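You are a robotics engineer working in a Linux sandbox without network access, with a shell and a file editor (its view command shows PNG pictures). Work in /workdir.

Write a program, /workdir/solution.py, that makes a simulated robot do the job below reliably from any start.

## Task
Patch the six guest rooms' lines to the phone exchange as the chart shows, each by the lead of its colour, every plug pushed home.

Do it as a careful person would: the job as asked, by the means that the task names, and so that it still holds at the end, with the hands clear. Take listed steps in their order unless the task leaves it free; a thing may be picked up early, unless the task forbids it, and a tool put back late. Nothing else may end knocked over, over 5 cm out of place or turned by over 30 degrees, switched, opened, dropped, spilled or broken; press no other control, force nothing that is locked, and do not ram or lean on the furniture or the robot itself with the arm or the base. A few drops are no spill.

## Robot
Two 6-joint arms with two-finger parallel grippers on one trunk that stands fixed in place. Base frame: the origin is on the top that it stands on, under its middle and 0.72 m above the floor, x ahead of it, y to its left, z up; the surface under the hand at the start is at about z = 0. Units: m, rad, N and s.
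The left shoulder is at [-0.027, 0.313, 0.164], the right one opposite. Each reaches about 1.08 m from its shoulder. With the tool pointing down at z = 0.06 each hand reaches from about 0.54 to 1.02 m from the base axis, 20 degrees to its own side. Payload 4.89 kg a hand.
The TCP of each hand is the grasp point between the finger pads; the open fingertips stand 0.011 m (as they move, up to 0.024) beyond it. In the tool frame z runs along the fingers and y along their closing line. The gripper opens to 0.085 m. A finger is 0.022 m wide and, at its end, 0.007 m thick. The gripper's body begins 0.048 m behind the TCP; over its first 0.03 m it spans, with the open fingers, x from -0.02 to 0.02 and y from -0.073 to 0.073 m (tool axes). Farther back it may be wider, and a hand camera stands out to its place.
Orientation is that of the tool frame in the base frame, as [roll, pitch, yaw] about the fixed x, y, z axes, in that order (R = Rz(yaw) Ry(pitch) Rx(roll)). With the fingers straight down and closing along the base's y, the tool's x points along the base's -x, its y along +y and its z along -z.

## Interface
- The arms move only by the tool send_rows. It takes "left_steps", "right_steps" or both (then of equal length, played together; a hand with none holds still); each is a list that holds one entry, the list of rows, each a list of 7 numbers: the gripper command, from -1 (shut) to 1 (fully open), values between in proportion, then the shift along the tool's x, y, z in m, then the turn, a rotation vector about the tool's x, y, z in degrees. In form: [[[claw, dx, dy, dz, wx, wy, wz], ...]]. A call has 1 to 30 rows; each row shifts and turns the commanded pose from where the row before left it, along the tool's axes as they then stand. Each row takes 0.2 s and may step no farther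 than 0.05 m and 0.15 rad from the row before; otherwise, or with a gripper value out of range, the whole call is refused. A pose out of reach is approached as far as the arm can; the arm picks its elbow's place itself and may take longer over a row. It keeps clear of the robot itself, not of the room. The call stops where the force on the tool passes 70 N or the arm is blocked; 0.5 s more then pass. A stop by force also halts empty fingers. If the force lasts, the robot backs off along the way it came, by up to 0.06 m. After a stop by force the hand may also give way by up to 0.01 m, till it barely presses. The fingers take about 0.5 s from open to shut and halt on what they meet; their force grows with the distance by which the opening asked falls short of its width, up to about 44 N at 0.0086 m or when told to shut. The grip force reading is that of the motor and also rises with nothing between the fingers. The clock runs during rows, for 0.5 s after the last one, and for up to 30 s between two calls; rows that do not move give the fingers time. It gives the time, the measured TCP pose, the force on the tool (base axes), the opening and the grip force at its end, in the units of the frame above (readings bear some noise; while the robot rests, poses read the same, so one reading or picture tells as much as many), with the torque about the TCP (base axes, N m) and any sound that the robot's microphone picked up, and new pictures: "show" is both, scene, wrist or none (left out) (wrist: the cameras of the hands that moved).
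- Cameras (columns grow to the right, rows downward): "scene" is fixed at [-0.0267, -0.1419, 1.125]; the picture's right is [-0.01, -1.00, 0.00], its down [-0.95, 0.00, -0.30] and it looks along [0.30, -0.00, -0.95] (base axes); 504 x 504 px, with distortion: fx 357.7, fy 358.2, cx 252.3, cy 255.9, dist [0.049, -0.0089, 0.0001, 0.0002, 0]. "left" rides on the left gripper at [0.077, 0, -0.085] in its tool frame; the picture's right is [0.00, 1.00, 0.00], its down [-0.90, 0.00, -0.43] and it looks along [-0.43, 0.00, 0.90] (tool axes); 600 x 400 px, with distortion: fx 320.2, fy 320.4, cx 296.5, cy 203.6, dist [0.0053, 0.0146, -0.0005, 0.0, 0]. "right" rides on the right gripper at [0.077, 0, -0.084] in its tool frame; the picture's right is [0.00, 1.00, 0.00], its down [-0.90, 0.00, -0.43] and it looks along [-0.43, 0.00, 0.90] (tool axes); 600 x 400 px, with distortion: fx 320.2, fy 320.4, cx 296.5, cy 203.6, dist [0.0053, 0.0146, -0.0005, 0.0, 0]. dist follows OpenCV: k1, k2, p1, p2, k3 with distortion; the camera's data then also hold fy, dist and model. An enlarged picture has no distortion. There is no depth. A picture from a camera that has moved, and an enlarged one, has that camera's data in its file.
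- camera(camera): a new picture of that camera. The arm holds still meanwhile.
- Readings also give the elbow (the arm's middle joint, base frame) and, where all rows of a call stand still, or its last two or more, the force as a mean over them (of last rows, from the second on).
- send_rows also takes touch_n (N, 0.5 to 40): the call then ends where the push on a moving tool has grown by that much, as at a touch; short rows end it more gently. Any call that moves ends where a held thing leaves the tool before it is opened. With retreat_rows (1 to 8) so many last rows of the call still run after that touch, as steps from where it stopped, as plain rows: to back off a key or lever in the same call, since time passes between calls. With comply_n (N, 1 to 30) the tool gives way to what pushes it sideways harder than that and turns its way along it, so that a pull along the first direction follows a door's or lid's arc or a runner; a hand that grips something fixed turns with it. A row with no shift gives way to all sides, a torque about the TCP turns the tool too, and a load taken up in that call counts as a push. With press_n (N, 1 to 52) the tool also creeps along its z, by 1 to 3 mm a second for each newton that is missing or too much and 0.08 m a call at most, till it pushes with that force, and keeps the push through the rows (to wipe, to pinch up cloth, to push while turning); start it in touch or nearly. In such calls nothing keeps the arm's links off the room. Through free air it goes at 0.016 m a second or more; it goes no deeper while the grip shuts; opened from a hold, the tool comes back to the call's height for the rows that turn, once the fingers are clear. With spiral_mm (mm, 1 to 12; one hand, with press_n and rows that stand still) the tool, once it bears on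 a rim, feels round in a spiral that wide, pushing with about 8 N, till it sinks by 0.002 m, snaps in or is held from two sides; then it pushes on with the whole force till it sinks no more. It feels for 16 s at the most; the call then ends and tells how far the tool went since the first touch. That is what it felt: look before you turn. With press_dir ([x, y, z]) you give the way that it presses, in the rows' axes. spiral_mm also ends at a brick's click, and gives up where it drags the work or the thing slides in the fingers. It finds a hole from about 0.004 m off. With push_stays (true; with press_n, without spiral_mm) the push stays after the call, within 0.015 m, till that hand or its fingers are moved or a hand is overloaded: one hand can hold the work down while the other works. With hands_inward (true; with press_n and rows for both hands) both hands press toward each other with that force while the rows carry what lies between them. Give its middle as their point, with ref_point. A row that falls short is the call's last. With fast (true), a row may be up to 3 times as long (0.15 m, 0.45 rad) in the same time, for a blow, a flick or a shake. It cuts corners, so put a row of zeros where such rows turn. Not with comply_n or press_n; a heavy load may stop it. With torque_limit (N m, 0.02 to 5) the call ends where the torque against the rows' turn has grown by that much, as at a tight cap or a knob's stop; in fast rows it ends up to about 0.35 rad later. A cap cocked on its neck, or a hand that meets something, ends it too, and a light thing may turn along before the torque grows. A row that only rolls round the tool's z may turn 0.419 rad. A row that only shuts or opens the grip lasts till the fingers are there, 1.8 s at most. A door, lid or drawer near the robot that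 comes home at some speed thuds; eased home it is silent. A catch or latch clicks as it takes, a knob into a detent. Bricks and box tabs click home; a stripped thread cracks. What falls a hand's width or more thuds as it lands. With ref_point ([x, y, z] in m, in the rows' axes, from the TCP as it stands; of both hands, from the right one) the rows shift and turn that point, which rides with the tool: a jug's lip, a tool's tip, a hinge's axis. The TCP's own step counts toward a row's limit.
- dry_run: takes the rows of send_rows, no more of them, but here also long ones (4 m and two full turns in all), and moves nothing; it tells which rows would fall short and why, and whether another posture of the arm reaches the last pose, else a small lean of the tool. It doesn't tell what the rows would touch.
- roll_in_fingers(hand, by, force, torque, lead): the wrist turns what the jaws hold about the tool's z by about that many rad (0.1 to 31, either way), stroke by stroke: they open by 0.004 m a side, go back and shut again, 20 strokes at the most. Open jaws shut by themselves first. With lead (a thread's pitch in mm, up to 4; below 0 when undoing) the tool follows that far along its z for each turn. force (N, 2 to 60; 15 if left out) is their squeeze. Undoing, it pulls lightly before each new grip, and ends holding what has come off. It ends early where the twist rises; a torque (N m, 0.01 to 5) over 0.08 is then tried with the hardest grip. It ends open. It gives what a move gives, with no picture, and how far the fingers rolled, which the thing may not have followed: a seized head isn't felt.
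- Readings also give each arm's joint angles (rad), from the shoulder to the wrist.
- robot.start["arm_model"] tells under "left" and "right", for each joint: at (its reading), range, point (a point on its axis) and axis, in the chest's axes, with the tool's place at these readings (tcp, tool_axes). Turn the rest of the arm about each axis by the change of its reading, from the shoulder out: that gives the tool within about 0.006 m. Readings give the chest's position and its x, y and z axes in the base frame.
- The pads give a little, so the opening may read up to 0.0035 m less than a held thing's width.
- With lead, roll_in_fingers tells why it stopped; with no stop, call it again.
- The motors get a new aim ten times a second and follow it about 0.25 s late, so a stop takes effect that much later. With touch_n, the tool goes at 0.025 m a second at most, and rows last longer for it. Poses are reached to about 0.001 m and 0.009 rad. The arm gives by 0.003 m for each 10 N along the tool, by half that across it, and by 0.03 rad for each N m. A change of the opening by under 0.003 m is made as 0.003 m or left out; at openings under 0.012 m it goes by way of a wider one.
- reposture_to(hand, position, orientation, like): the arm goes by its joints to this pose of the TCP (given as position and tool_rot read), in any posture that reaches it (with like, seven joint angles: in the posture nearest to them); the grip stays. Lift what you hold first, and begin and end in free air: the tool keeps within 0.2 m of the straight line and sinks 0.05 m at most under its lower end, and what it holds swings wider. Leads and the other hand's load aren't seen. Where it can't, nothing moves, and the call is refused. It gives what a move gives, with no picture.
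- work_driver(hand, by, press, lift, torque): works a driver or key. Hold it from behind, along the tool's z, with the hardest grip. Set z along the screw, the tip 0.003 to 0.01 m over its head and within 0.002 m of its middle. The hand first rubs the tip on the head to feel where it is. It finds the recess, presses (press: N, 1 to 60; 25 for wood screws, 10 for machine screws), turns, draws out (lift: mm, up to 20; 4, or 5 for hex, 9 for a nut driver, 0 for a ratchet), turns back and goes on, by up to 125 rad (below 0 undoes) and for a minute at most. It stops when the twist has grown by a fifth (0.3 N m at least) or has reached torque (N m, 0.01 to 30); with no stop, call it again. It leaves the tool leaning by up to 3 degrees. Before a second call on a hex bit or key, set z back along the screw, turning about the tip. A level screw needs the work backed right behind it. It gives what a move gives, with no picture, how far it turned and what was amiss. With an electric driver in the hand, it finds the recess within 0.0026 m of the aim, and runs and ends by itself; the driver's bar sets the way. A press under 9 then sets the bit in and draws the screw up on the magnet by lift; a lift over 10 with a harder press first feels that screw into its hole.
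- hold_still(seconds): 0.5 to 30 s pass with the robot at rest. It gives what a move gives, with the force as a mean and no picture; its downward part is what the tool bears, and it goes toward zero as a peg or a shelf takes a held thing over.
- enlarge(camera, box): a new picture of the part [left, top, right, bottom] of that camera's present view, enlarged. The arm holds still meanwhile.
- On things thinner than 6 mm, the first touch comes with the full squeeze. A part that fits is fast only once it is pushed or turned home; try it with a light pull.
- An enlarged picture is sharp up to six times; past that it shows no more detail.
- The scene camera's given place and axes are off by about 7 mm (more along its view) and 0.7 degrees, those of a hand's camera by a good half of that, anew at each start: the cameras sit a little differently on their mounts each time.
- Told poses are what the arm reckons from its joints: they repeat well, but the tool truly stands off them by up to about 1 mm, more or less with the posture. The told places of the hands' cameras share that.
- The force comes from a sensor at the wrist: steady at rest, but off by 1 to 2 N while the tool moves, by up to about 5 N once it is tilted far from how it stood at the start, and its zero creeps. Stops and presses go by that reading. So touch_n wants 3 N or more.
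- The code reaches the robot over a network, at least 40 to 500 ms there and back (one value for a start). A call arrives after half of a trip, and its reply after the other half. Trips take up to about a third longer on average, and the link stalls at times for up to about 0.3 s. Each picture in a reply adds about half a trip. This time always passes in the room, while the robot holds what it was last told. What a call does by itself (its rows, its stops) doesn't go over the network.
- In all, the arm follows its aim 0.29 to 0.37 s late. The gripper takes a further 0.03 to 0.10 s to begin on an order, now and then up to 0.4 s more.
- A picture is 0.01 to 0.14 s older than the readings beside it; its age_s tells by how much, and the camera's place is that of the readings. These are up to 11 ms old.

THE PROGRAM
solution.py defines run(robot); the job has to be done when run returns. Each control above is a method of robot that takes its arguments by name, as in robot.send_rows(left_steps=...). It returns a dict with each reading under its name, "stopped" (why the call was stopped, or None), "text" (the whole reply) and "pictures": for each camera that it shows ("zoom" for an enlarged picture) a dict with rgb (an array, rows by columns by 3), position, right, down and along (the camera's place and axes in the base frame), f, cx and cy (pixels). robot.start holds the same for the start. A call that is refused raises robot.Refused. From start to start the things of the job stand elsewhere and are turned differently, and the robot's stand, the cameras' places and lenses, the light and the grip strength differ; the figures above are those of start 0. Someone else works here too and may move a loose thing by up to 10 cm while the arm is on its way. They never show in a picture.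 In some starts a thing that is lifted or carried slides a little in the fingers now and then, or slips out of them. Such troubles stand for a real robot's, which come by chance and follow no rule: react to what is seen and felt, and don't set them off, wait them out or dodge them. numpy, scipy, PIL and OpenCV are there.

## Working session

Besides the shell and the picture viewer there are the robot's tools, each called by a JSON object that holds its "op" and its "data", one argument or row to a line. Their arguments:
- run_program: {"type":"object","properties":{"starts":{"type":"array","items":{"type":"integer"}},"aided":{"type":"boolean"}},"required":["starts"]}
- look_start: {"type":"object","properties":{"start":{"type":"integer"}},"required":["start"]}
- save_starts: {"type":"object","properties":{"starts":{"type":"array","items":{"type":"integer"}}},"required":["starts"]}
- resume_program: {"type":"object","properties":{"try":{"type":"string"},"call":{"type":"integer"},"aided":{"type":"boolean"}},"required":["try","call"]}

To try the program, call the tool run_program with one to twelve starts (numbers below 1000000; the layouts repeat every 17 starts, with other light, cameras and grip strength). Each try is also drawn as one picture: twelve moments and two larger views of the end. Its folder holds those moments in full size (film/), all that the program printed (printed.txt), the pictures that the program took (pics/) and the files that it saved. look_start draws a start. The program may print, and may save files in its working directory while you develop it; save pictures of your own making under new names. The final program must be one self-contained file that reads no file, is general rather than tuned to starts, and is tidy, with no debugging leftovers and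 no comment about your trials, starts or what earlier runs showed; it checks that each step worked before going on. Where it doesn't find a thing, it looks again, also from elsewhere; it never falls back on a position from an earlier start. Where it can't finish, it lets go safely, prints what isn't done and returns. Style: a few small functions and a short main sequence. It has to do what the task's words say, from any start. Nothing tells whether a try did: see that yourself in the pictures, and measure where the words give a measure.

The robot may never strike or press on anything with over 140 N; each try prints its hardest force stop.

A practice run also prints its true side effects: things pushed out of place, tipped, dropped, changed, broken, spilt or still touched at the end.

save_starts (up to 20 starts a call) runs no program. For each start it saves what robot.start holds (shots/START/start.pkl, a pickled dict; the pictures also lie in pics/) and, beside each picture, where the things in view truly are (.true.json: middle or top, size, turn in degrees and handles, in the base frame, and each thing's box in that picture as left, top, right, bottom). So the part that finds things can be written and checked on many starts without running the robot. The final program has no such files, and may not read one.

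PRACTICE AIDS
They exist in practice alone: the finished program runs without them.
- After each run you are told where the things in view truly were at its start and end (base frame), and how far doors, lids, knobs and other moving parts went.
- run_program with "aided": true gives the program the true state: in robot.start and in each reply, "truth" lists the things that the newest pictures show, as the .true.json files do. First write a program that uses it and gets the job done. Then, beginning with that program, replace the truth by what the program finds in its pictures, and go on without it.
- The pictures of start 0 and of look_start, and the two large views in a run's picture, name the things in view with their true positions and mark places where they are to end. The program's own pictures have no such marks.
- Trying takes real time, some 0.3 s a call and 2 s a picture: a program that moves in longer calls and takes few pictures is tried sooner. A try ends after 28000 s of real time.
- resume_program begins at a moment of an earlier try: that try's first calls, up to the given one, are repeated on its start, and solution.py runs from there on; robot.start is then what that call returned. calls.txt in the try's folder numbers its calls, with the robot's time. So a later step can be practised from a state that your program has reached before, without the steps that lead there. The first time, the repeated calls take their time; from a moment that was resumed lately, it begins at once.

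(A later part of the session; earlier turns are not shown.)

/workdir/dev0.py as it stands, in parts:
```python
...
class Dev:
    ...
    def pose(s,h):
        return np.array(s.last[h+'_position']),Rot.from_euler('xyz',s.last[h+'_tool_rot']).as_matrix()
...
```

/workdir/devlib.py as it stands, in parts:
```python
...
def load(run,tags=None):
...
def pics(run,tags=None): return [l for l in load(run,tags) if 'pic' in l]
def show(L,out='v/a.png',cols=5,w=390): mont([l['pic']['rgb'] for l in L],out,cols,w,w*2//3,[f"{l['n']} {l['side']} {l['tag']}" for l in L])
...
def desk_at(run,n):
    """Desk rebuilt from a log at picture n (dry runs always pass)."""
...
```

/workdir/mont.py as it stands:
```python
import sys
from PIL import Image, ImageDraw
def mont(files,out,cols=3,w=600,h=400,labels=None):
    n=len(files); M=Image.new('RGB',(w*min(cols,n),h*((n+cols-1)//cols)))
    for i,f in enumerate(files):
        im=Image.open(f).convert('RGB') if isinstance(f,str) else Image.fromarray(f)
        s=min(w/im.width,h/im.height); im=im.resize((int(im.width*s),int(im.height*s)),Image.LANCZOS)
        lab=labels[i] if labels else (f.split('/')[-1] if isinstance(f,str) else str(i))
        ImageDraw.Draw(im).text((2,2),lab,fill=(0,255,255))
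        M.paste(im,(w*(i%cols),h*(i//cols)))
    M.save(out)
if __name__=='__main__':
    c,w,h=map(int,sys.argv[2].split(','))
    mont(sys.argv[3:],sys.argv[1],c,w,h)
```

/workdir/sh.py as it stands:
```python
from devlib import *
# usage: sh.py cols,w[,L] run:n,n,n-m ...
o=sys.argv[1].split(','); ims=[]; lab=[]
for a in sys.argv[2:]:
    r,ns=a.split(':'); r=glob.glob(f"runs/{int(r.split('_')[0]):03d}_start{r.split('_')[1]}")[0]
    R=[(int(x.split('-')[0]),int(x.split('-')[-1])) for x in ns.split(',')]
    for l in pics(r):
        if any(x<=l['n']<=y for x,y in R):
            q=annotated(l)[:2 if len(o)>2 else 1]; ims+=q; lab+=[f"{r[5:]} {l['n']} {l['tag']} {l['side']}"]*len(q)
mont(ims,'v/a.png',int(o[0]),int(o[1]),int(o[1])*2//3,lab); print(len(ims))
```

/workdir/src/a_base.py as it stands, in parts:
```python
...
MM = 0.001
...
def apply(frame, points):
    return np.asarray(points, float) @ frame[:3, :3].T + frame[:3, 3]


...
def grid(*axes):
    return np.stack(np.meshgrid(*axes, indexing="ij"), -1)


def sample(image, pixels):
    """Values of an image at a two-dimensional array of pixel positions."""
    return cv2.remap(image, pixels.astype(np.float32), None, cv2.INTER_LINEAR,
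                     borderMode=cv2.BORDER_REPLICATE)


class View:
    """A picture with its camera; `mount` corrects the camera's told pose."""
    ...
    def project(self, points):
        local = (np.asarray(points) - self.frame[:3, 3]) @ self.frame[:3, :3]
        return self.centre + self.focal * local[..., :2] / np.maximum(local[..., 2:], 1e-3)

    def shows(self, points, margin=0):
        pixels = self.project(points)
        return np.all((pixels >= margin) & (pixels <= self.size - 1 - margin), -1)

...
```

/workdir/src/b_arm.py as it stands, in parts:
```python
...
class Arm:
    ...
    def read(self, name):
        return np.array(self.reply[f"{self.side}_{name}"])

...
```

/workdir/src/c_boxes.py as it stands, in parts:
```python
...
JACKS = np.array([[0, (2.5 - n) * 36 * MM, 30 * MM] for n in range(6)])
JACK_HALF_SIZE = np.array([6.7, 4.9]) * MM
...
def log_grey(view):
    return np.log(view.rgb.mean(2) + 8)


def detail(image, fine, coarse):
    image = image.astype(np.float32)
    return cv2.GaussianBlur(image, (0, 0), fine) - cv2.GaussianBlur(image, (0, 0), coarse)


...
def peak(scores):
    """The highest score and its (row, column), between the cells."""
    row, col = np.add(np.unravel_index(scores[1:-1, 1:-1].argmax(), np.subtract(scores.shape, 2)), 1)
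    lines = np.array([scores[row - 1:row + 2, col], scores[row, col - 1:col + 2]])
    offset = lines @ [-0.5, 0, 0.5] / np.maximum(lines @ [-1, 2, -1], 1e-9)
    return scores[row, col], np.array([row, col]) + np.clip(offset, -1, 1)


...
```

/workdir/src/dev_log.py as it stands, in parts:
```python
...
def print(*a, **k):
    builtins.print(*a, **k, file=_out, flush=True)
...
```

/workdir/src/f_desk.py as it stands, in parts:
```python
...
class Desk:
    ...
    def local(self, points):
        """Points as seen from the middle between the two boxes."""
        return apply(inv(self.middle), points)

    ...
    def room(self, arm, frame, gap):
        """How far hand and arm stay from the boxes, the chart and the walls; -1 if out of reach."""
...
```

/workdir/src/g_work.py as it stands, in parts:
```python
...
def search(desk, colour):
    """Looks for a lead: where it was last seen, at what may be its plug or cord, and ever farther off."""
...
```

View /workdir/v/a.png

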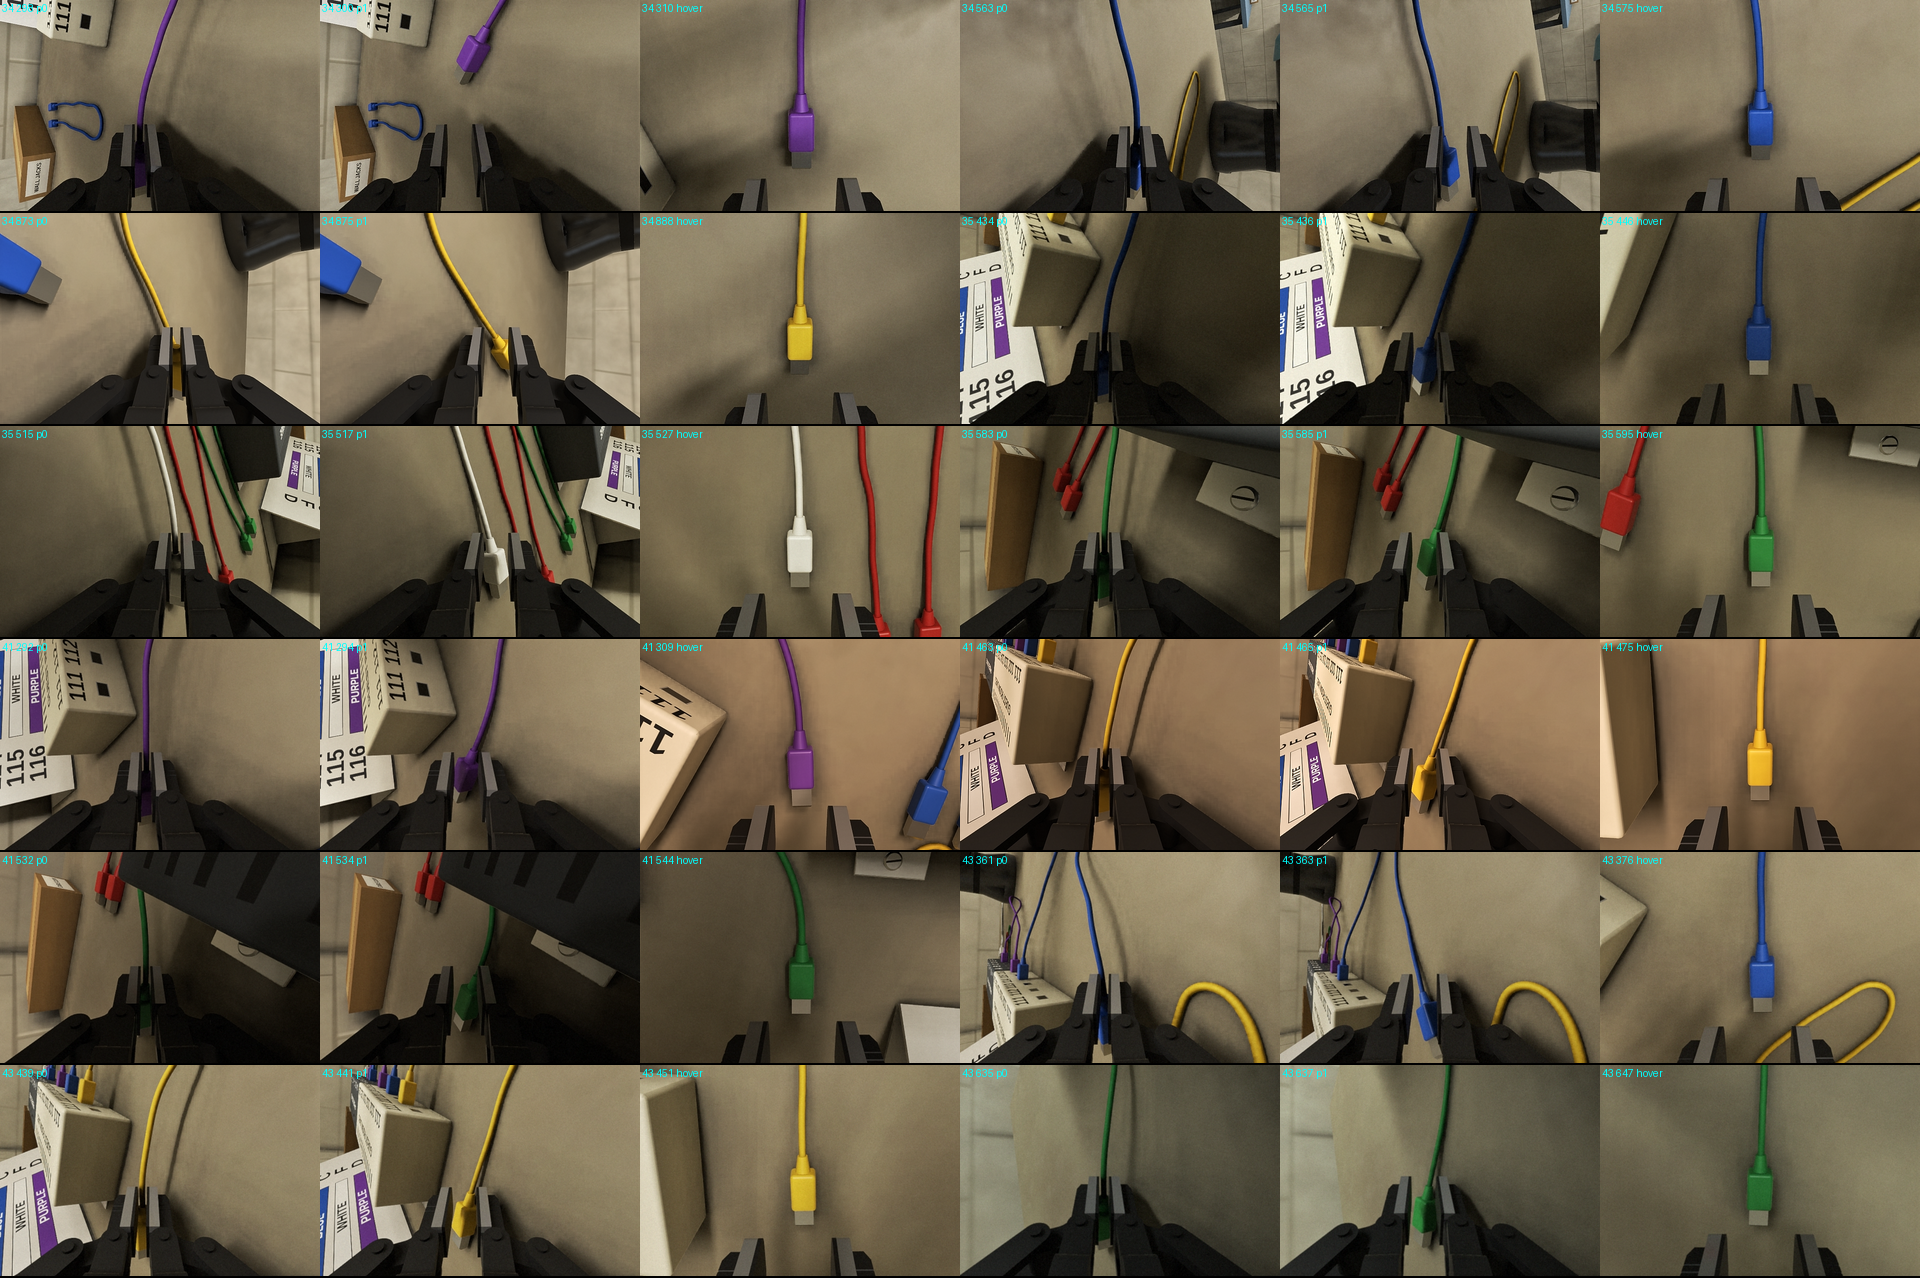

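```bash
cd /workdir && grep calibrated runs/023_start34/out.txt runs/023_start45/out.txt runs/023_start41/out.txt; awk '$1>310 && $1<324' runs/023_start34/dry.txt | cut -c1-200; python3 lg.py 23_45 | cut -c1-250 | sed -n '1,24p' | grep -v "FORCED RELAY.*lay 0"; python3 lg.py 23_39 | grep "^purple>D\|^green>E" | cut -c1-230
```

```text
runs/023_start34/out.txt:calibrated left [6, 6, 6, 6, 0, 0, 0, 0] 0.2 [ 0.3083 -0.1484 -0.    ]
runs/023_start34/out.txt:calibrated right [6, 6, 6, 6, 6, 6, 6, 6] 0.26 [ 0.3043 -0.1497  0.0001]
runs/023_start45/out.txt:calibrated left [6, 6, 6, 6, 6, 6, 6] 0.21 [ 0.2042  0.1502 -0.0001]
runs/023_start45/out.txt:calibrated right [6, 6, 6, 6, 6, 6, 6, 6] 0.26 [0.2043 0.1498 0.0001]
runs/023_start41/out.txt:calibrated left [6, 6, 6, 6, 6, 6, 6, 6] 0.22 [ 0.3046 -0.1506  0.0003]
runs/023_start41/out.txt:calibrated right [6, 6, 6, 6, 6, 6, 6, 6] 0.22 [ 0.3047 -0.1496  0.0004]
== runs/023_start45
   !! 24 ["left hand out of reach, approached as far as the arm can: row 17 (row 17: the arm would meet the robot's body; short by 0.003 m and 0.0 rad)"]
blue>114@375 | FORCED ROLL | right cord 0.00 [-60 135 3] [53 0 0] 0.018000000000000002 true [0.2 -0.5 3 ] 91 | took 0.0029 32.9 | lay 4.6 20 [-57 106 7] 43
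blue>114@567 | right cord 0.74 [-44 133 3] [47 0 0] 0.018000000000000002 true [-0.1 -0.2 -0 ] 90 | took 0.0031 32.8 | lay 3.6 20 [-69 106 7] 47
yellow>112@680 | FORCED ROLL | right relay 0.75 [36 286 7] [53 0 0] 0.026000000000000002 true [-0.8 -1.5 2 ] 90 | took 0.0151 32.9 | lay 6.6 20 [7 325 7] 73
yellow>112@700 | right relay 0.91 [5 321 8] [69 -12 10] 0.02 true [-0.1 -0.4 -0 ] 90 | took 0.0156 33.3 | lay 8.2 0 [85 318 7] 41
purple>D@880 | FORCED ROLL | left relay 0.93 [109 252 7] [4 12 0] 0.026000000000000002 | took 0.0149 32.4 | lay 1.6 0 [92 312 7] 34
green>113@1034 | FORCED ROLL | left boot 0.86 [-44 -283 8] [-15 0 -20] 0.016 true [0.5 -0.5 -0 ] 90 | took 0.0072 32.5 | lay 1.4 58 [58 -310 7] -15 | !! 1055 ["left hand out of reach, approached as far as the arm can: row 2 (row 2: the arm would meet
red>B@1103 | right direct 0.93 [290 -391 7] [-13 0 0] 0.026000000000000002 true [0.2 0.3 -0 ] 90 | took 0.0151 33.0 | lay 0.2 0 [351 -405 7] -13
red>B@1119 | right direct 0.96 [346 -402 7] [-32 0 0] 0.026000000000000002 true [-0.4 0.5 -0 ] 90 | took 0.0151 32.5 | lay 2.0 0 [319 -410 7] -42
red>B@1135 | right direct 0.95 [319 -409 7] [-51 0 0] 0.026000000000000002 true [-0.8 0.3 -0 ] 90 | took 0.0151 32.4 | lay 2.1 0 [336 -397 7] -41
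red>B@1151 | right direct 0.95 [336 -397 7] [-47 0 0] 0.026000000000000002 true [-1.2 0.3 -0 ] 90 | took 0.0149 33.0 | lay 1.9 0 [304 -423 7] -67
red>B@1167 | right direct 0.95 [303 -421 7] [-71 0 0] 0.026000000000000002 true [-0.5 -0 -0 ] 90 | took 0.0149 33.2 | lay 1.8 0 [202 -422 7] -121
red>B@1183 | right direct 0.95 [203 -420 7] [-120 0 0] 0.026000000000000002 true [-1.4 -0.4 -0 ] 88 | took 0.0151 32.7 | lay 0.2 0 [154 -411 7] -140
red>111@1238 | right direct 0.66 [90 -313 7] [96 -15 0] 0.026000000000000002 true [7.3 -1 7 ] 69 | took 0.0139 32.6 | T: the plug lies on its side.
red>111@1250 | left boot 0.78 [82 -310 8] [-71 0 -20] 0.016 true [-4.4 3.5 7 ] 68 | took 0.0072 32.4 | lay 4.8 58 [198 -361 7] -41 | !! 1282 touch 
red>111@1289 | !! 1291 heard: thud | right direct 0.80 [139 -328 7] [154 -15 0] 0.026000000000000002 true [0.2 0.4 -0 ] 90 | took 0.0149 33.6 | held -0.47 x -0.7 z 0.3 pitch -0.4 gap 0.0149 true [-0.4 0.2 0.5] 90 | lay 2.3 0 [90 -372 7] -56
red>111@1317 | right direct 0.81 [77 -348 7] [128 -15 0] 0.026000000000000002 true [1.7 0.1 1 ] 87 | took 0.0149 32.3 | held -0.27 x 2.0 z 1.7 pitch -5.3 gap 0.0149 true [1.5 -0.3 0.1] 88 | lay 1.6 0 [75 -384 7] -62
red>111@1342 | right direct 0.82 [71 -365 7] [111 -15 0] 0.026000000000000002 true [2.5 0.1 1 ] 85 | took 0.0151 32.4 | held -0.48 x -8.2 z -5.4 pitch 13.0 gap 0.0151 true [2.3 0.3 1.6] 86 | lay 2.2 0 [110 -353 7] -49
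red>111@1367 | right direct 0.83 [107 -341 7] [118 -15 0] 0.026000000000000002 true [1.8 0.8 1 ] 85 | took 0.0149 32.8 | held -0.36 x -7.9 z -5.4 pitch 13.0 gap 0.0149 true [1.9 0.4 0.9] 86 | !! 1392 touch | lay 2.1 0 [54 -328 7] -82
purple>D@281 | FORCED RELAY | left relay 0.83 [116 233 7] [-6 0 0] 0.026000000000000002 | took 0.0151 40.1 | lay 1.9 0 [171 198 7] -16
purple>D@298 | left direct 0.75 [182 195 7] [-13 0 0] 0.02 | took 0.0151 39.8 | draw -0.16 0.36 0.32 | held -0.67 x 1.5 z -4.1 pitch 11.7 gap 0.0148 | lay 4.3 0 [150 244 7] 7
purple>D@322 | left direct 0.89 [114 255 7] [-28 0 -10] 0.02 | took 0.0139 39.5 | T: the plug lies on its side.
purple>D@340 | left boot 0.87 [94 266 8] [-28 0 -20] 0.016 | took 0.0077 39.9 | lay 7.8 58 [18 432 7] 32 | !! 369 heard: thud
purple>D@369 | left direct 0.90 [-46 396 7] [19 7 -0] 0.026000000000000002 | took 0.0139 39.6 | T: the plug lies on its side.
purple>D@389 | left boot 0.86 [-65 392 8] [19 0 -20] 0.016 | took 0.0077 39.8 | lay 2.5 58 [-31 428 7] 29
purple>D@410 | left direct 0.91 [-38 428 7] [34 0 0] 0.026000000000000002 | took 0.0139 39.8 | T: the plug lies on its side.
purple>D@422 | left boot 0.89 [-57 416 8] [36 0 -20] 0.016 | took 0.0077 39.5 | !! 481 touch | !! 485 touch | T: the lead did not come up in the fingers.
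purple>D@488 | left direct 0.89 [-105 435 7] [58 7 0] 0.026000000000000002 | took 0.0139 39.4 | T: the plug lies on its side.
purple>D@500 | left direct 0.89 [-108 432 7] [58 15 0] 0.026000000000000002 | took 0.0139 39.4 | !! 527 touch | !! 531 touch | T: the lead did not come up in the fingers.
purple>D@534 | left direct 0.90 [-155 425 7] [71 15 0] 0.026000000000000002 | took 0.0139 40.6 | T: the plug lies on its side.
purple>D@546 | left direct 0.90 [-156 425 7] [71 15 0] 0.026000000000000002 | took 0.0139 39.6 | !! 557 touch | !! 561 touch | T: the lead did not come up in the fingers.
green>E@777 | right direct 0.79 [37 -324 7] [17 0 0] 0.026000000000000002 true [-0.5 -1 -0 ] 90 | took 0.0151 39.9 | !! 792 heard: thud | T: the lead caught or slipped on the way.
green>E@795 | T: no hand fits around the lead.
green>E@820 | right cord 0.00 [-76 -316 3] [11 0 0] 0.018000000000000002 true [-4.5 0.2 1 ] 87 | took 0.0032 39.9 | lay 0.7 0 [13 -401 7] -29
green>E@858 | T: no hand fits around the lead.
green>E@883 | left cord 0.00 [-4 -366 3] [22 0 0] 0.018000000000000002 true [-65 -6.7 -0 ] 88 | took 0.0032 39.8 | lay 1.1 0 [49 -371 7] 12
green>E@929 | right direct 0.91 [96 -327 7] [19 0 0] 0.026000000000000002 true [-0.3 -0.9 1 ] 90 | took 0.0139 39.6 | T: the plug lies on its side.
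green>E@944 | right direct 0.91 [99 -367 7] [2 7 0] 0.026000000000000002 true [-1.8 -0.7 2 ] 81 | took 0.0139 39.7 | T: the plug lies on its side.
green>E@956 | right boot 0.84 [81 -366 8] [2 0 20] 0.016 true [-1.4 -1.5 2 ] 81 | took 0.0077 39.3 | lay 2.2 -58 [41 -409 7] -18 | !! 992 touch 
purple>D@1151 | FORCED RELAY | left relay 0.90 [-164 393 8] [51 25 0] 0.026000000000000002 | took 0.0145 39.7 | lay 0.7 0 [-54 381 7] 21
purple>D@1169 | left direct 0.87 [-60 380 7] [15 7 -0] 0.026000000000000002 | took 0.0145 40.0 | draw -0.16 0.36 0.32 | held -0.56 x -1.8 z 1.4 pitch -8.4 gap 0.0139 | lay 0.2 0 [-29 340 7] -5
purple>D@1193 | left direct 0.85 [-26 330 7] [24 7 0] 0.026000000000000002 | took 0.0139 40.0 | T: the plug lies on its side.
purple>D@1213 | left direct 0.80 [-23 324 7] [38 7 0] 0.026000000000000002 | took 0.0139 39.6 | lay 0.2 0 [28 330 7] 28
purple>D@1267 | left direct 0.85 [27 327 7] [26 0 0] 0.026000000000000002 | took 0.0139 39.5 | T: the plug lies on its side.
purple>D@1279 | left boot 0.75 [7 318 8] [25 0 -20] 0.016 | took 0.0 32.3 | T: the lead did not come up in the fingers.
purple>D@1301 | left boot 0.78 [14 316 7] [21 0 10] 0.016 | took 0.0065 38.4 | lay 0.3 -58 [63 309 7] 11
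purple>D@1355 | left direct 0.79 [65 305 7] [13 0 0] 0.026000000000000002 | took 0.0139 39.4 | T: the plug lies on its side.
purple>D@1367 | left boot 0.73 [49 288 8] [30 0 -20] 0.016 | took 0.0071 39.4 | lay 0.9 58 [41 362 7] 60
purple>D@1388 | left direct 0.86 [44 366 7] [36 0 0] 0.026000000000000002 | took 0.0139 39.9 | T: the plug lies on its side.
purple>D@1400 | left boot 0.71 [20 364 8] [21 0 20] 0.016 | took 0.0071 39.4 | lay 0.8 -58 [73 334 7] 1
purple>D@1421 | left direct 0.84 [80 330 7] [23 0 0] 0.026000000000000002 | took 0.0139 40.1 | T: the plug lies on its side | PRESS AGAIN 115 0.010860899533532354
purple>D@1453 | FORCED ROLL | left boot 0.68 [69 307 8] [43 0 -20] 0.016 | took 0.0068 38.8 | lay 1.1 58 [37 360 7] 73
```

```bash
cd /workdir && cat > sv.py <<'EOF'
from devlib import *
# surveys only: sv.py cols,w run:a-b[/step]
o=sys.argv[1].split(','); ims=[]; lab=[]
for a in sys.argv[2:]:
    r,ns=a.split(':'); r=f"runs/{int(r.split('_')[0]):03d}_start{r.split('_')[1]}"; ns,st=(ns.split('/')+['1'])[:2]
    R=[(int(x.split('-')[0]),int(x.split('-')[-1])) for x in ns.split(',')]
    for l in [l for l in pics(r,'survey') if any(x<=l['n']<=y for x,y in R)][::int(st)]:
        ims.append(l['pic']['rgb']); lab.append(f"{r[14:]} {l['n']}")
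mont(ims,'v/a.png',int(o[0]),int(o[1]),int(o[1])*2//3,lab); print(len(ims))
EOF
python3 sv.py 5,384 23_34:300-400 23_34:870-1100/2 23_39:290-520/1
```

```text
19
```

View /workdir/v/a.png

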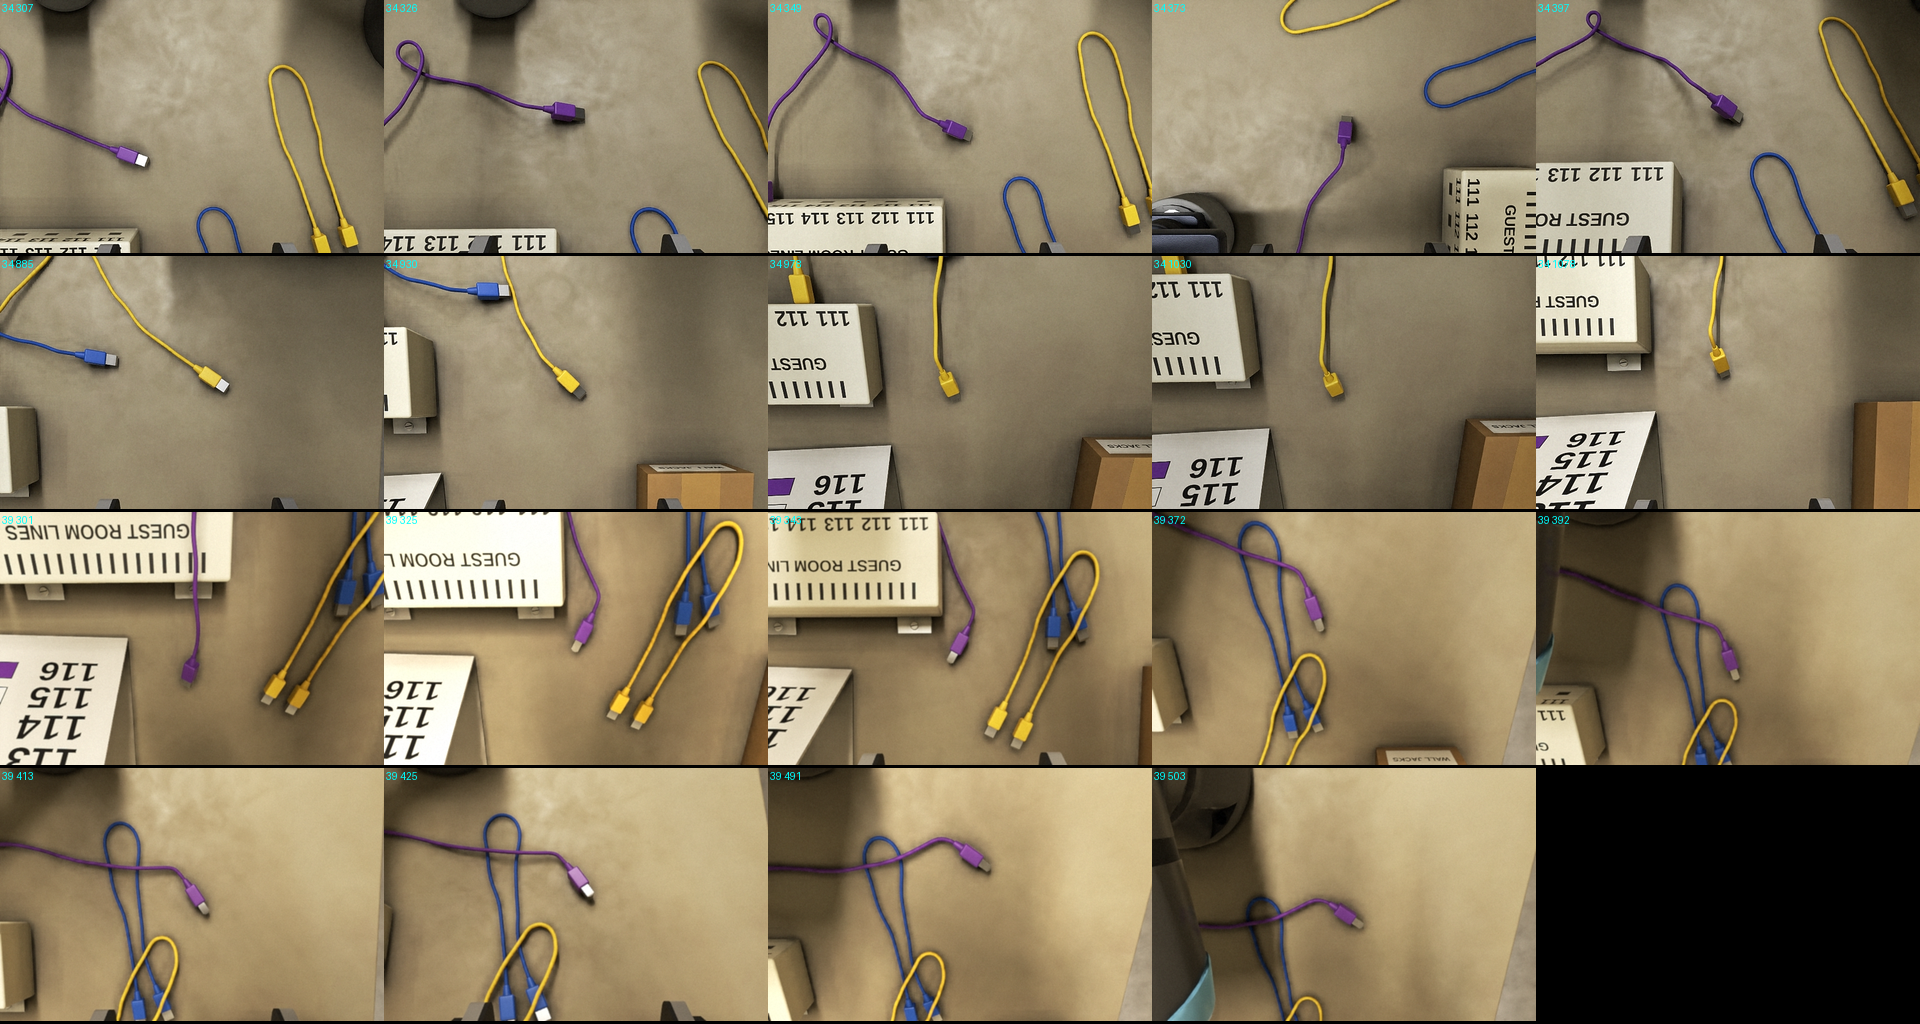

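```bash
cd /workdir && sed -n 1,88p src/c_boxes.py; awk '$1>1108 && $1<1120' runs/023_start45/dry.txt | cut -c1-250; grep "^reach" runs/023_start45/out.txt; sed -n '660,668p' runs/023_start42/calls.txt | cut -c1-200; awk '$1>638 && $1<672' runs/023_start42/dry.txt | cut -c1-220 | sed -n '1,2p;$p'; python3 sh.py 4,480 23_34:10-45 23_42:634-676
```

```text
# ---------------------------------------------------------------- the two jack boxes

# A box's frame lies on the table under the middle of its face; x points into the jacks.
BOX_WIDTH, BOX_DEPTH, BOX_HEIGHT, BOX_SPACING = 0.222, 0.090, 0.062, 0.234
JACKS = np.array([[0, (2.5 - n) * 36 * MM, 30 * MM] for n in range(6)])
JACK_HALF_SIZE = np.array([6.7, 4.9]) * MM
GUESTS, EXCHANGE = 0, 1


def log_grey(view):
    return np.log(view.rgb.mean(2) + 8)


def detail(image, fine, coarse):
    image = image.astype(np.float32)
    return cv2.GaussianBlur(image, (0, 0), fine) - cv2.GaussianBlur(image, (0, 0), coarse)


def find_boxes(view):
    """Best match of the pale guest box beside the dark exchange: score and frame between them."""
    cell = 2.5 * MM
    xs, ys = np.arange(0.15, 0.60, cell), np.arange(-0.58, 0.58, cell)
    tx, ty = np.arange(0, BOX_DEPTH + 0.02, cell), np.arange(-0.25, 0.251, cell)
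    x, y = tx[:, None], np.abs(np.abs(ty) - BOX_SPACING / 2)
    labels = (np.abs(x - 0.012) < 0.007) & (np.abs(y % 0.036 - 0.018) < np.where(ty > 0, 0.014, 0.006))
    titles = (np.abs(x - 0.051) < 0.006) & (y < 0.077)
    tops = (x < BOX_DEPTH) & (y < BOX_WIDTH / 2)
    template = detail(tops * np.where(ty > 0, 0.7, -0.8) * (1 - 0.9 * (labels | titles)), 1, 4)
    plane, grey, found = grid(xs, ys, [BOX_HEIGHT])[:, :, 0], log_grey(view), []
    for yaw in np.arange(-15, 15.1, 1.0):
        top = detail(sample(grey, view.project(apply(pose(yaw=yaw), plane))), 1, 4)
        _, score, _, (col, row) = cv2.minMaxLoc(cv2.matchTemplate(top, template, cv2.TM_CCOEFF_NORMED))
        found.append((score, pose(yaw=yaw) @ shift(xs[row] - tx[0], ys[col] - ty[0])))
    return max(found, key=lambda item: item[0])


def peak(scores):
    """The highest score and its (row, column), between the cells."""
    row, col = np.add(np.unravel_index(scores[1:-1, 1:-1].argmax(), np.subtract(scores.shape, 2)), 1)
    lines = np.array([scores[row - 1:row + 2, col], scores[row, col - 1:col + 2]])
    offset = lines @ [-0.5, 0, 0.5] / np.maximum(lines @ [-1, 2, -1], 1e-9)
    return scores[row, col], np.array([row, col]) + np.clip(offset, -1, 1)


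def find_jacks(view, box, which, slack):
    """The jacks that show within `slack` of where they are expected, as (number, pixel)."""
    cell = 0.25 * MM
    outside = np.max(np.abs(grid(np.arange(-44, 45), np.arange(-36, 37))) * cell - JACK_HALF_SIZE, -1)
    hole, rim = outside < 0, np.abs(outside) < 0.5 * MM
    template = detail(-1.0 * hole if which == GUESTS else rim - 0.25 * hole, 2, 14)
    room = int(slack / cell)
    face = grid([0], np.arange(-44 - room, 45 + room), np.arange(-36 - room, 37 + room))[0] * cell
    grey, matches = log_grey(view), {}
    for number, jack in enumerate(JACKS):
        if view.shows(apply(box, jack), margin=20):
            patch = sample(grey, view.project(apply(box, jack + face)))
            matches[number] = cv2.matchTemplate(detail(patch, 1.5, 14), template, cv2.TM_CCOEFF_NORMED)
    if len(matches) < 3:
        return []
    votes = sum(cv2.dilate(match.clip(0) ** 2, np.ones((13, 13))) for match in matches.values())
    common = peak(cv2.GaussianBlur(votes, (0, 0), 3))[1]
    near = np.abs(grid(*[np.arange(2 * room + 1)] * 2) - common).max(-1) < 16
    peaks = {number: peak(match * near) for number, match in matches.items()}
    return [(number, view.project(apply(box, JACKS[number] + [0, *(at - room) * cell])))
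            for number, (score, at) in peaks.items() if score > 0.7]


def adjust(sightings, rough_boxes):
    """The camera's mount and the boxes' frames that best explain the jacks seen."""
    spread = np.array([5, 5, 5, 7, 7, 7] + [12, 12, 0.5, 2, 0.1, 20] * 2) * MM

    def unpack(values):
        mount, *moves = map(twist, (values * spread).reshape(3, 6))
        return mount, [box @ move for box, move in zip(rough_boxes, moves)]

    def misfit(values):
        mount, boxes = unpack(values)
        errors = [values]
        for view, which, jacks in sightings:
            view.frame = view.told @ mount
            errors += [(view.project(apply(boxes[which], JACKS[number])) - pixel) / view.focal / 0.0015
                       for number, pixel in jacks]
        return np.concatenate(errors)

    fit = least_squares(misfit, np.zeros(18), loss="soft_l1", f_scale=2, ftol=1e-4)
    return *unpack(fit.x), np.sqrt(np.sum(fit.fun[18:] ** 2) / max(len(fit.fun) - 18, 1))
reach left ['', '', '', '45', '012345', '012345', '012345', '012345', '012345', '012345', '012345', '012345']
reach right ['5', '2345', '12345', '012345', '012345', '012345', '012345', '012345', '012345', '012345', '012345', '012345']
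660 1189.9 s send_rows
661 1191.1 s send_rows
662 1195.6 s send_rows
663 1197.3 s dry_run
664 1202.8 s send_rows
665 1204.7 s send_rows
666 1204.9 s enlarge
667 1206.3 s send_rows
668 1206.5 s enlarge
21
```

View /workdir/v/a.png

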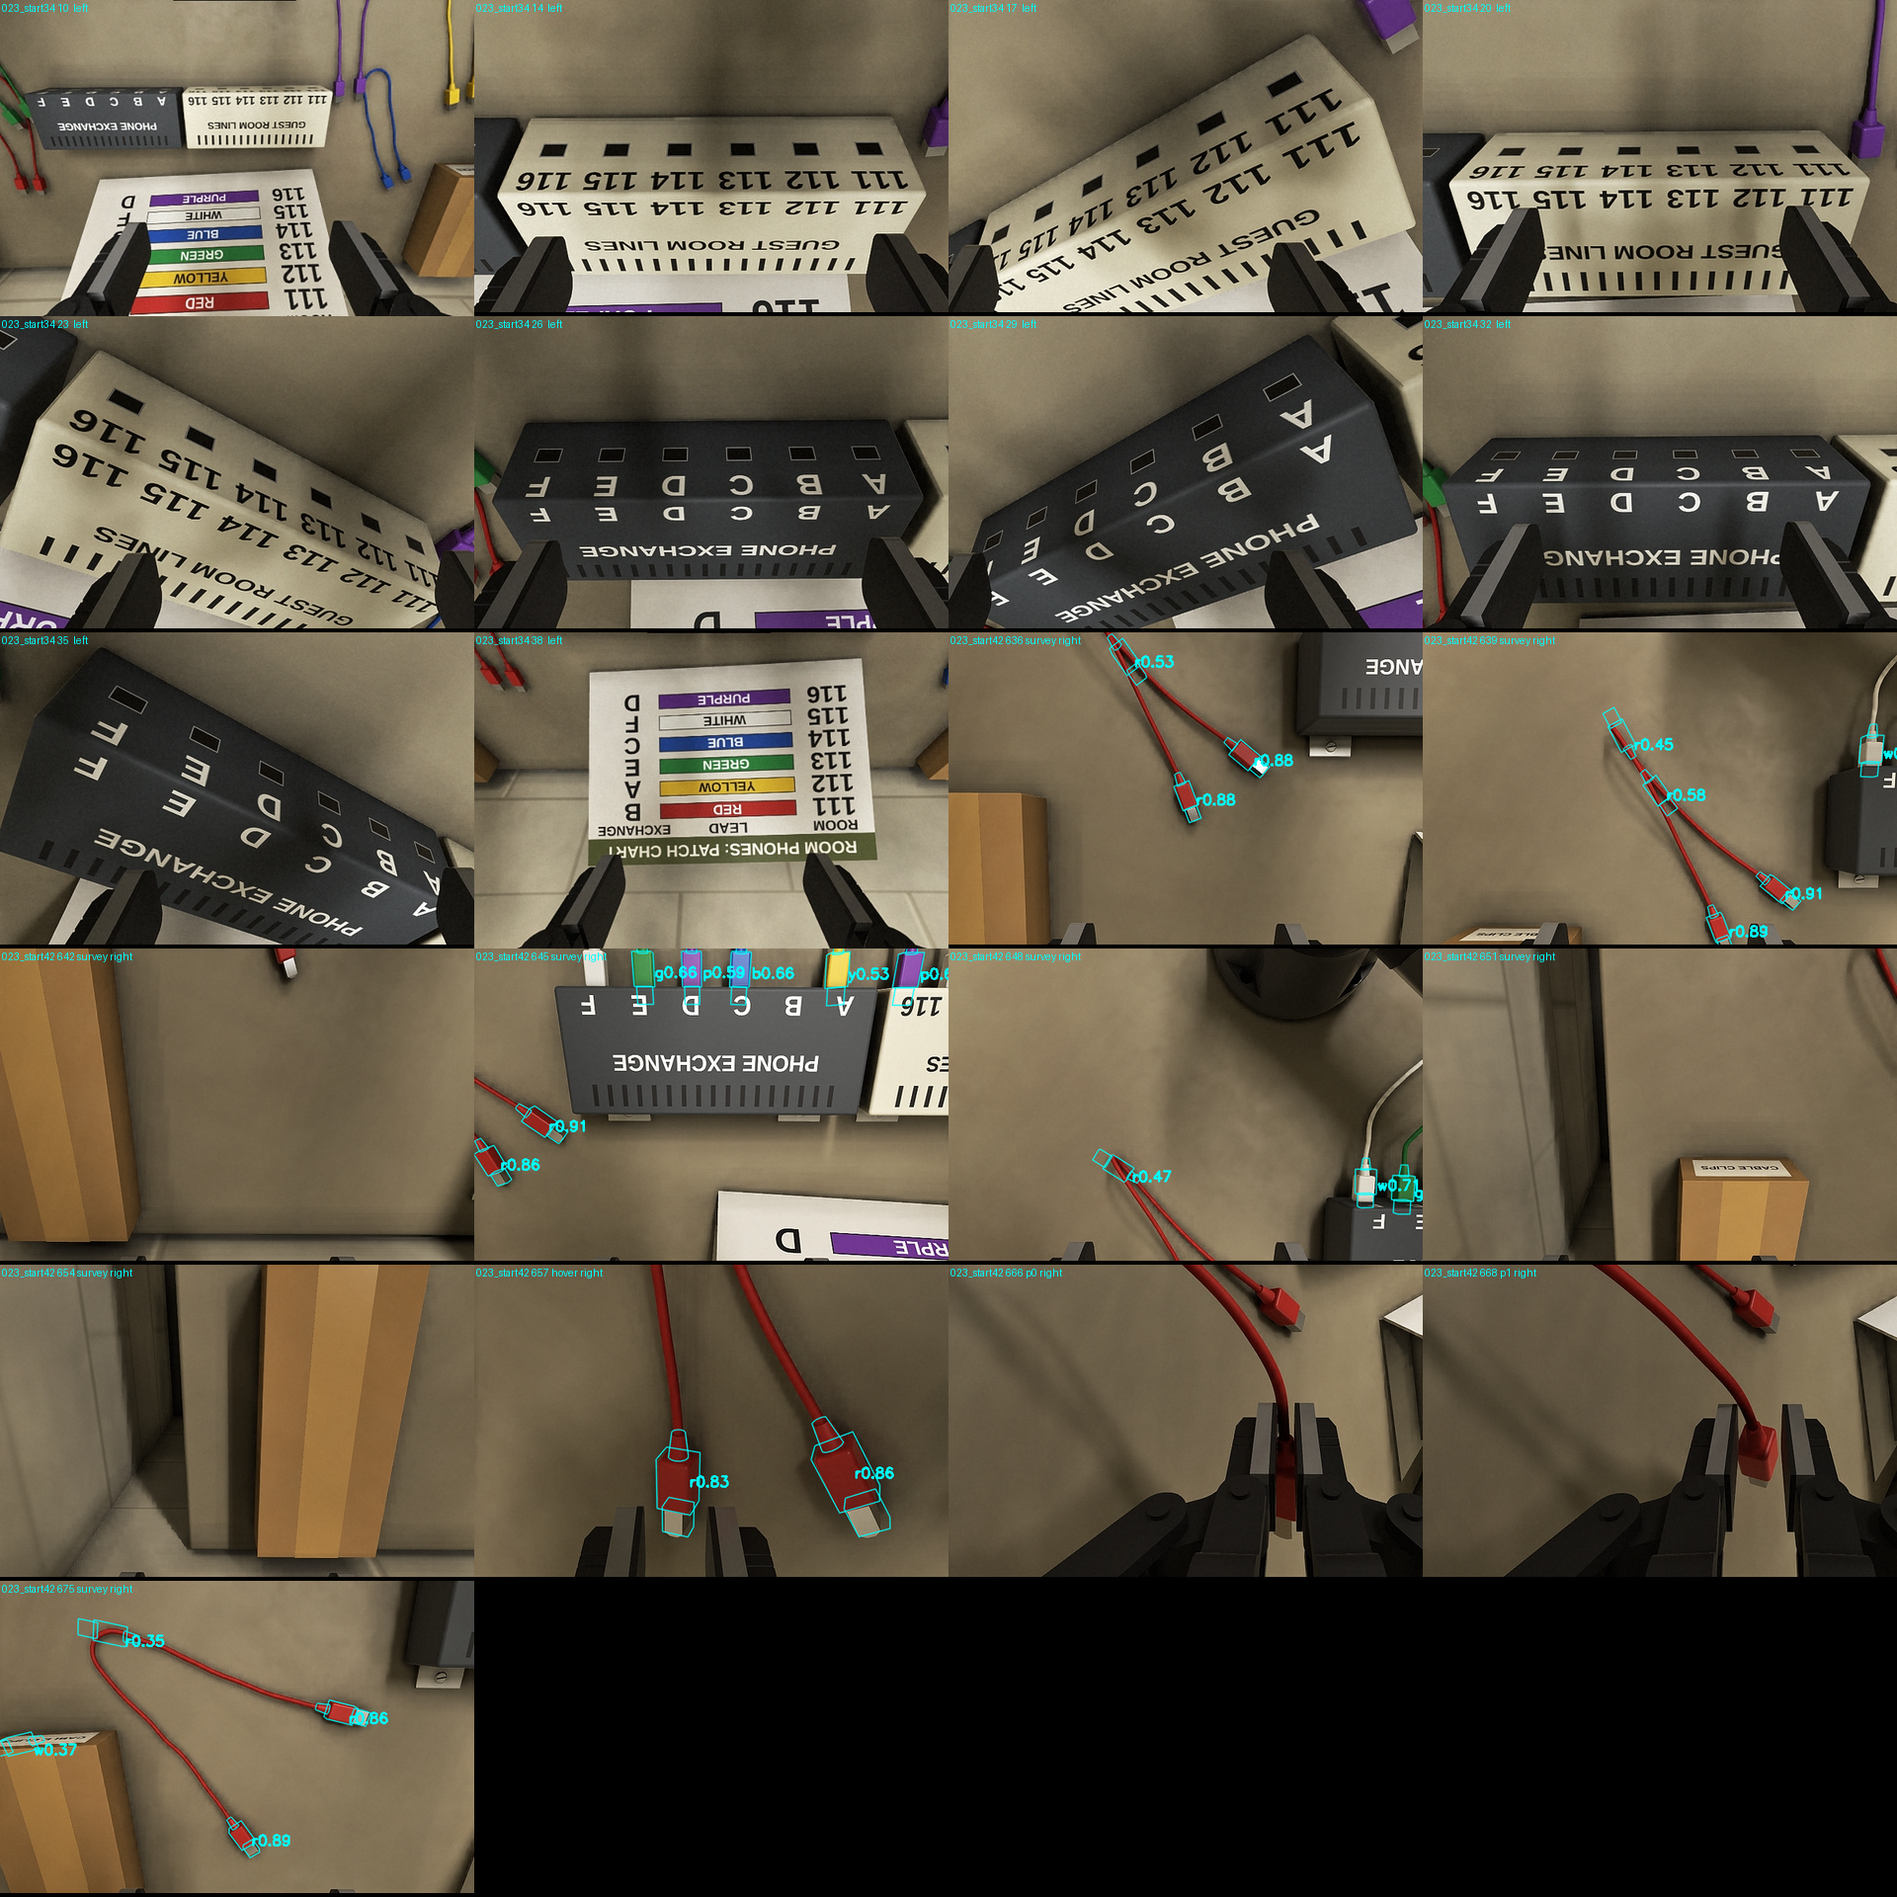

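```bash
cd /workdir && cat > t20.py <<'EOF'
from devlib import *
# jack template scores on the exchange for several templates
def scores(view, box, w):
    cell=.25*MM; outside = np.max(np.abs(grid(np.arange(-44, 45), np.arange(-36, 37))) * cell - JACK_HALF_SIZE, -1)
    hole, rim = outside < 0, np.abs(outside) < 0.5 * MM; inner=outside<-.5*MM
    t=detail(rim-0.25*hole if w is None else rim-w*inner,2,14); room=30
    face = grid([0], np.arange(-44 - room, 45 + room), np.arange(-36 - room, 37 + room))[0] * cell; g=log_grey(view)
    r=[peak(cv2.matchTemplate(detail(sample(g,view.project(apply(box,j+face))),1.5,14),t,cv2.TM_CCOEFF_NORMED)) for j in JACKS]
    return np.array([[s,*((a-room)*.25)] for s,a in r])
for d in sorted(glob.glob('runs/023*')):
    L=[]
    f=open(d+'/log.pkl','rb')
    while len(L)<24:
        l=pickle.load(f)
        if 'pic' in l: l['pic']['rgb']=cv2.imdecode(l['pic']['rgb'],1); L.append(l)
    for side in('left','right'):
        M=[l for l in L if l['side']==side and l.get('boxes') is not None]; last=M[-1]; out=[]
        V=[View(l['pic'],last['mount']) for l in M if not l['tag'] and l['pic'].get('dist') is None]
        V=[v for v in V if v.shows(apply(last['boxes'][1],JACKS)).all()]
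        for w in(None,.6,1.2):
            r=np.vstack([scores(v,last['boxes'][1],w) for v in V]); out.append(f'{r[:,0].min():.2f} {r[:,0].mean():.2f} z{r[:,2].mean():+.2f}')
        print(d[14:],side[0],len(V),' | '.join(out))
EOF
python3 t20.py; cat > t21.py <<'EOF'
from devlib import *
desk,S,l=desk_at('023_start45',1104); arm=desk.arms[1]; arm.gap=0
for x in np.arange(.29,-.1,-.04):
    F=pose(apply(desk.middle,(x,-.391,.085)),-13); print(round(x,2),round(desk.room(arm,F,0),3),end='; ')
print(desk.local(desk.solids[2].points).min(0),desk.local(desk.solids[2].points).max(0))
R=[]
for d in glob.glob('runs/02[13]_*'):
    for p in re.split(r'\n(?=\w+ -> )',open(d+'/out.txt').read())[1:]:
        m=re.search(r'held (\S+) x (\S+) z (\S+) pitch (\S+)',p)
        if m and ' in at' in p: R.append((float(m[1]),d[5:8],d[14:],p[:3],float(m[2]),float(m[3]),float(m[4]),re.search('in at (.*)',p)[1]))
print(len(R)); [print(r) for r in sorted(R)[:12]]
EOF
python3 t21.py; cat > t22.py <<'EOF'
from devlib import *
L=[l for l in pics('023_start45','held') if l['grip'][1,1]<0][:8]; show(L,cols=4,w=480)
EOF
python3 t22.py
```

```text
34 l 4 0.19 0.30 z+0.12 | 0.18 0.34 z+0.03 | 0.17 0.37 z+0.43
34 r 4 0.78 0.89 z-0.01 | 0.78 0.93 z-0.01 | 0.73 0.92 z-0.00
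35 l 4 0.90 0.93 z-0.00 | 0.92 0.95 z+0.00 | 0.84 0.92 z+0.01
35 r 4 0.89 0.92 z+0.01 | 0.94 0.95 z+0.01 | 0.87 0.93 z+0.01
36 l 4 0.88 0.92 z+0.00 | 0.92 0.95 z+0.00 | 0.83 0.92 z+0.01
36 r 4 0.80 0.93 z+0.02 | 0.82 0.94 z+0.02 | 0.79 0.90 z+0.02
37 l 4 0.90 0.93 z+0.01 | 0.91 0.95 z+0.02 | 0.83 0.92 z+0.02
37 r 4 0.91 0.94 z-0.00 | 0.93 0.97 z-0.00 | 0.86 0.93 z+0.00
39 l 4 0.88 0.91 z+0.01 | 0.86 0.93 z+0.01 | 0.78 0.88 z+0.01
39 r 4 0.91 0.93 z-0.00 | 0.91 0.96 z-0.00 | 0.84 0.92 z-0.00
41 l 4 0.84 0.89 z-0.01 | 0.91 0.93 z-0.01 | 0.87 0.93 z-0.01
41 r 4 0.90 0.93 z-0.01 | 0.92 0.96 z-0.01 | 0.85 0.92 z-0.00
42 l 4 0.83 0.90 z-0.00 | 0.91 0.94 z+0.00 | 0.89 0.94 z+0.00
42 r 4 0.72 0.79 z+0.01 | 0.81 0.86 z+0.01 | 0.83 0.89 z+0.01
43 l 4 0.90 0.92 z+0.01 | 0.91 0.95 z+0.01 | 0.83 0.92 z+0.01
43 r 4 0.88 0.91 z-0.02 | 0.87 0.93 z-0.02 | 0.79 0.88 z-0.02
45 l 4 0.83 0.90 z-0.01 | 0.90 0.94 z-0.01 | 0.84 0.93 z-0.00
45 r 4 0.89 0.93 z+0.00 | 0.95 0.97 z+0.00 | 0.89 0.94 z+0.01
46 l 4 0.90 0.93 z+0.01 | 0.92 0.95 z+0.01 | 0.84 0.91 z+0.01
46 r 4 0.91 0.93 z-0.00 | 0.89 0.95 z+0.00 | 0.82 0.91 z+0.00
48 l 4 0.86 0.91 z+0.00 | 0.87 0.92 z+0.00 | 0.80 0.88 z+0.00
48 r 4 0.85 0.92 z-0.00 | 0.87 0.95 z+0.00 | 0.82 0.91 z+0.00
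50 l 4 0.91 0.92 z-0.00 | 0.91 0.95 z+0.00 | 0.83 0.91 z+0.01
50 r 4 0.90 0.93 z-0.01 | 0.94 0.96 z-0.00 | 0.87 0.94 z-0.00
0.29 0.028; 0.25 0.035; 0.21 0.041; 0.17 0.049; 0.13 0.058; 0.09 0.077; 0.05 0.059; 0.01 0.035; -0.03 0.003; -0.07 -0.04; [ 0.13 -0.3  -0.  ] [0.42 0.16 0.28]
261
(-0.14, '023', '39', 'whi', -1.1, -1.1, -0.4, '0.0 0.0')
(-0.1, '021', '31', 'whi', -0.7, -0.3, 0.0, '0.0 0.0')
(-0.07, '023', '43', 'whi', -1.2, 1.0, 1.4, '0.0 0.0')
(-0.05, '021', '32', 'whi', 0.0, 0.0, 1.0, '0.0 0.0')
(-0.05, '023', '34', 'whi', 0.1, 0.4, 0.0, '0.0 0.0')
(-0.05, '023', '39', 'yel', 1.8, -0.3, 0.0, '0.0 0.0')
(-0.04, '021', '17', 'whi', -0.5, -0.3, -0.3, '0.0 0.0')
(-0.02, '021', '32', 'yel', 0.5, 0.2, 1.0, '0.0 0.0')
(-0.02, '023', '41', 'whi', -0.2, 0.2, 0.4, '0.0 0.0')
(-0.02, '023', '46', 'whi', -0.4, 0.1, 0.8, '0.0 0.0')
(-0.01, '023', '35', 'whi', 0.6, -0.3, -0.7, '0.0 0.0')
(-0.01, '023', '42', 'whi', -1.1, 0.4, 1.1, '0.0 0.0')
```

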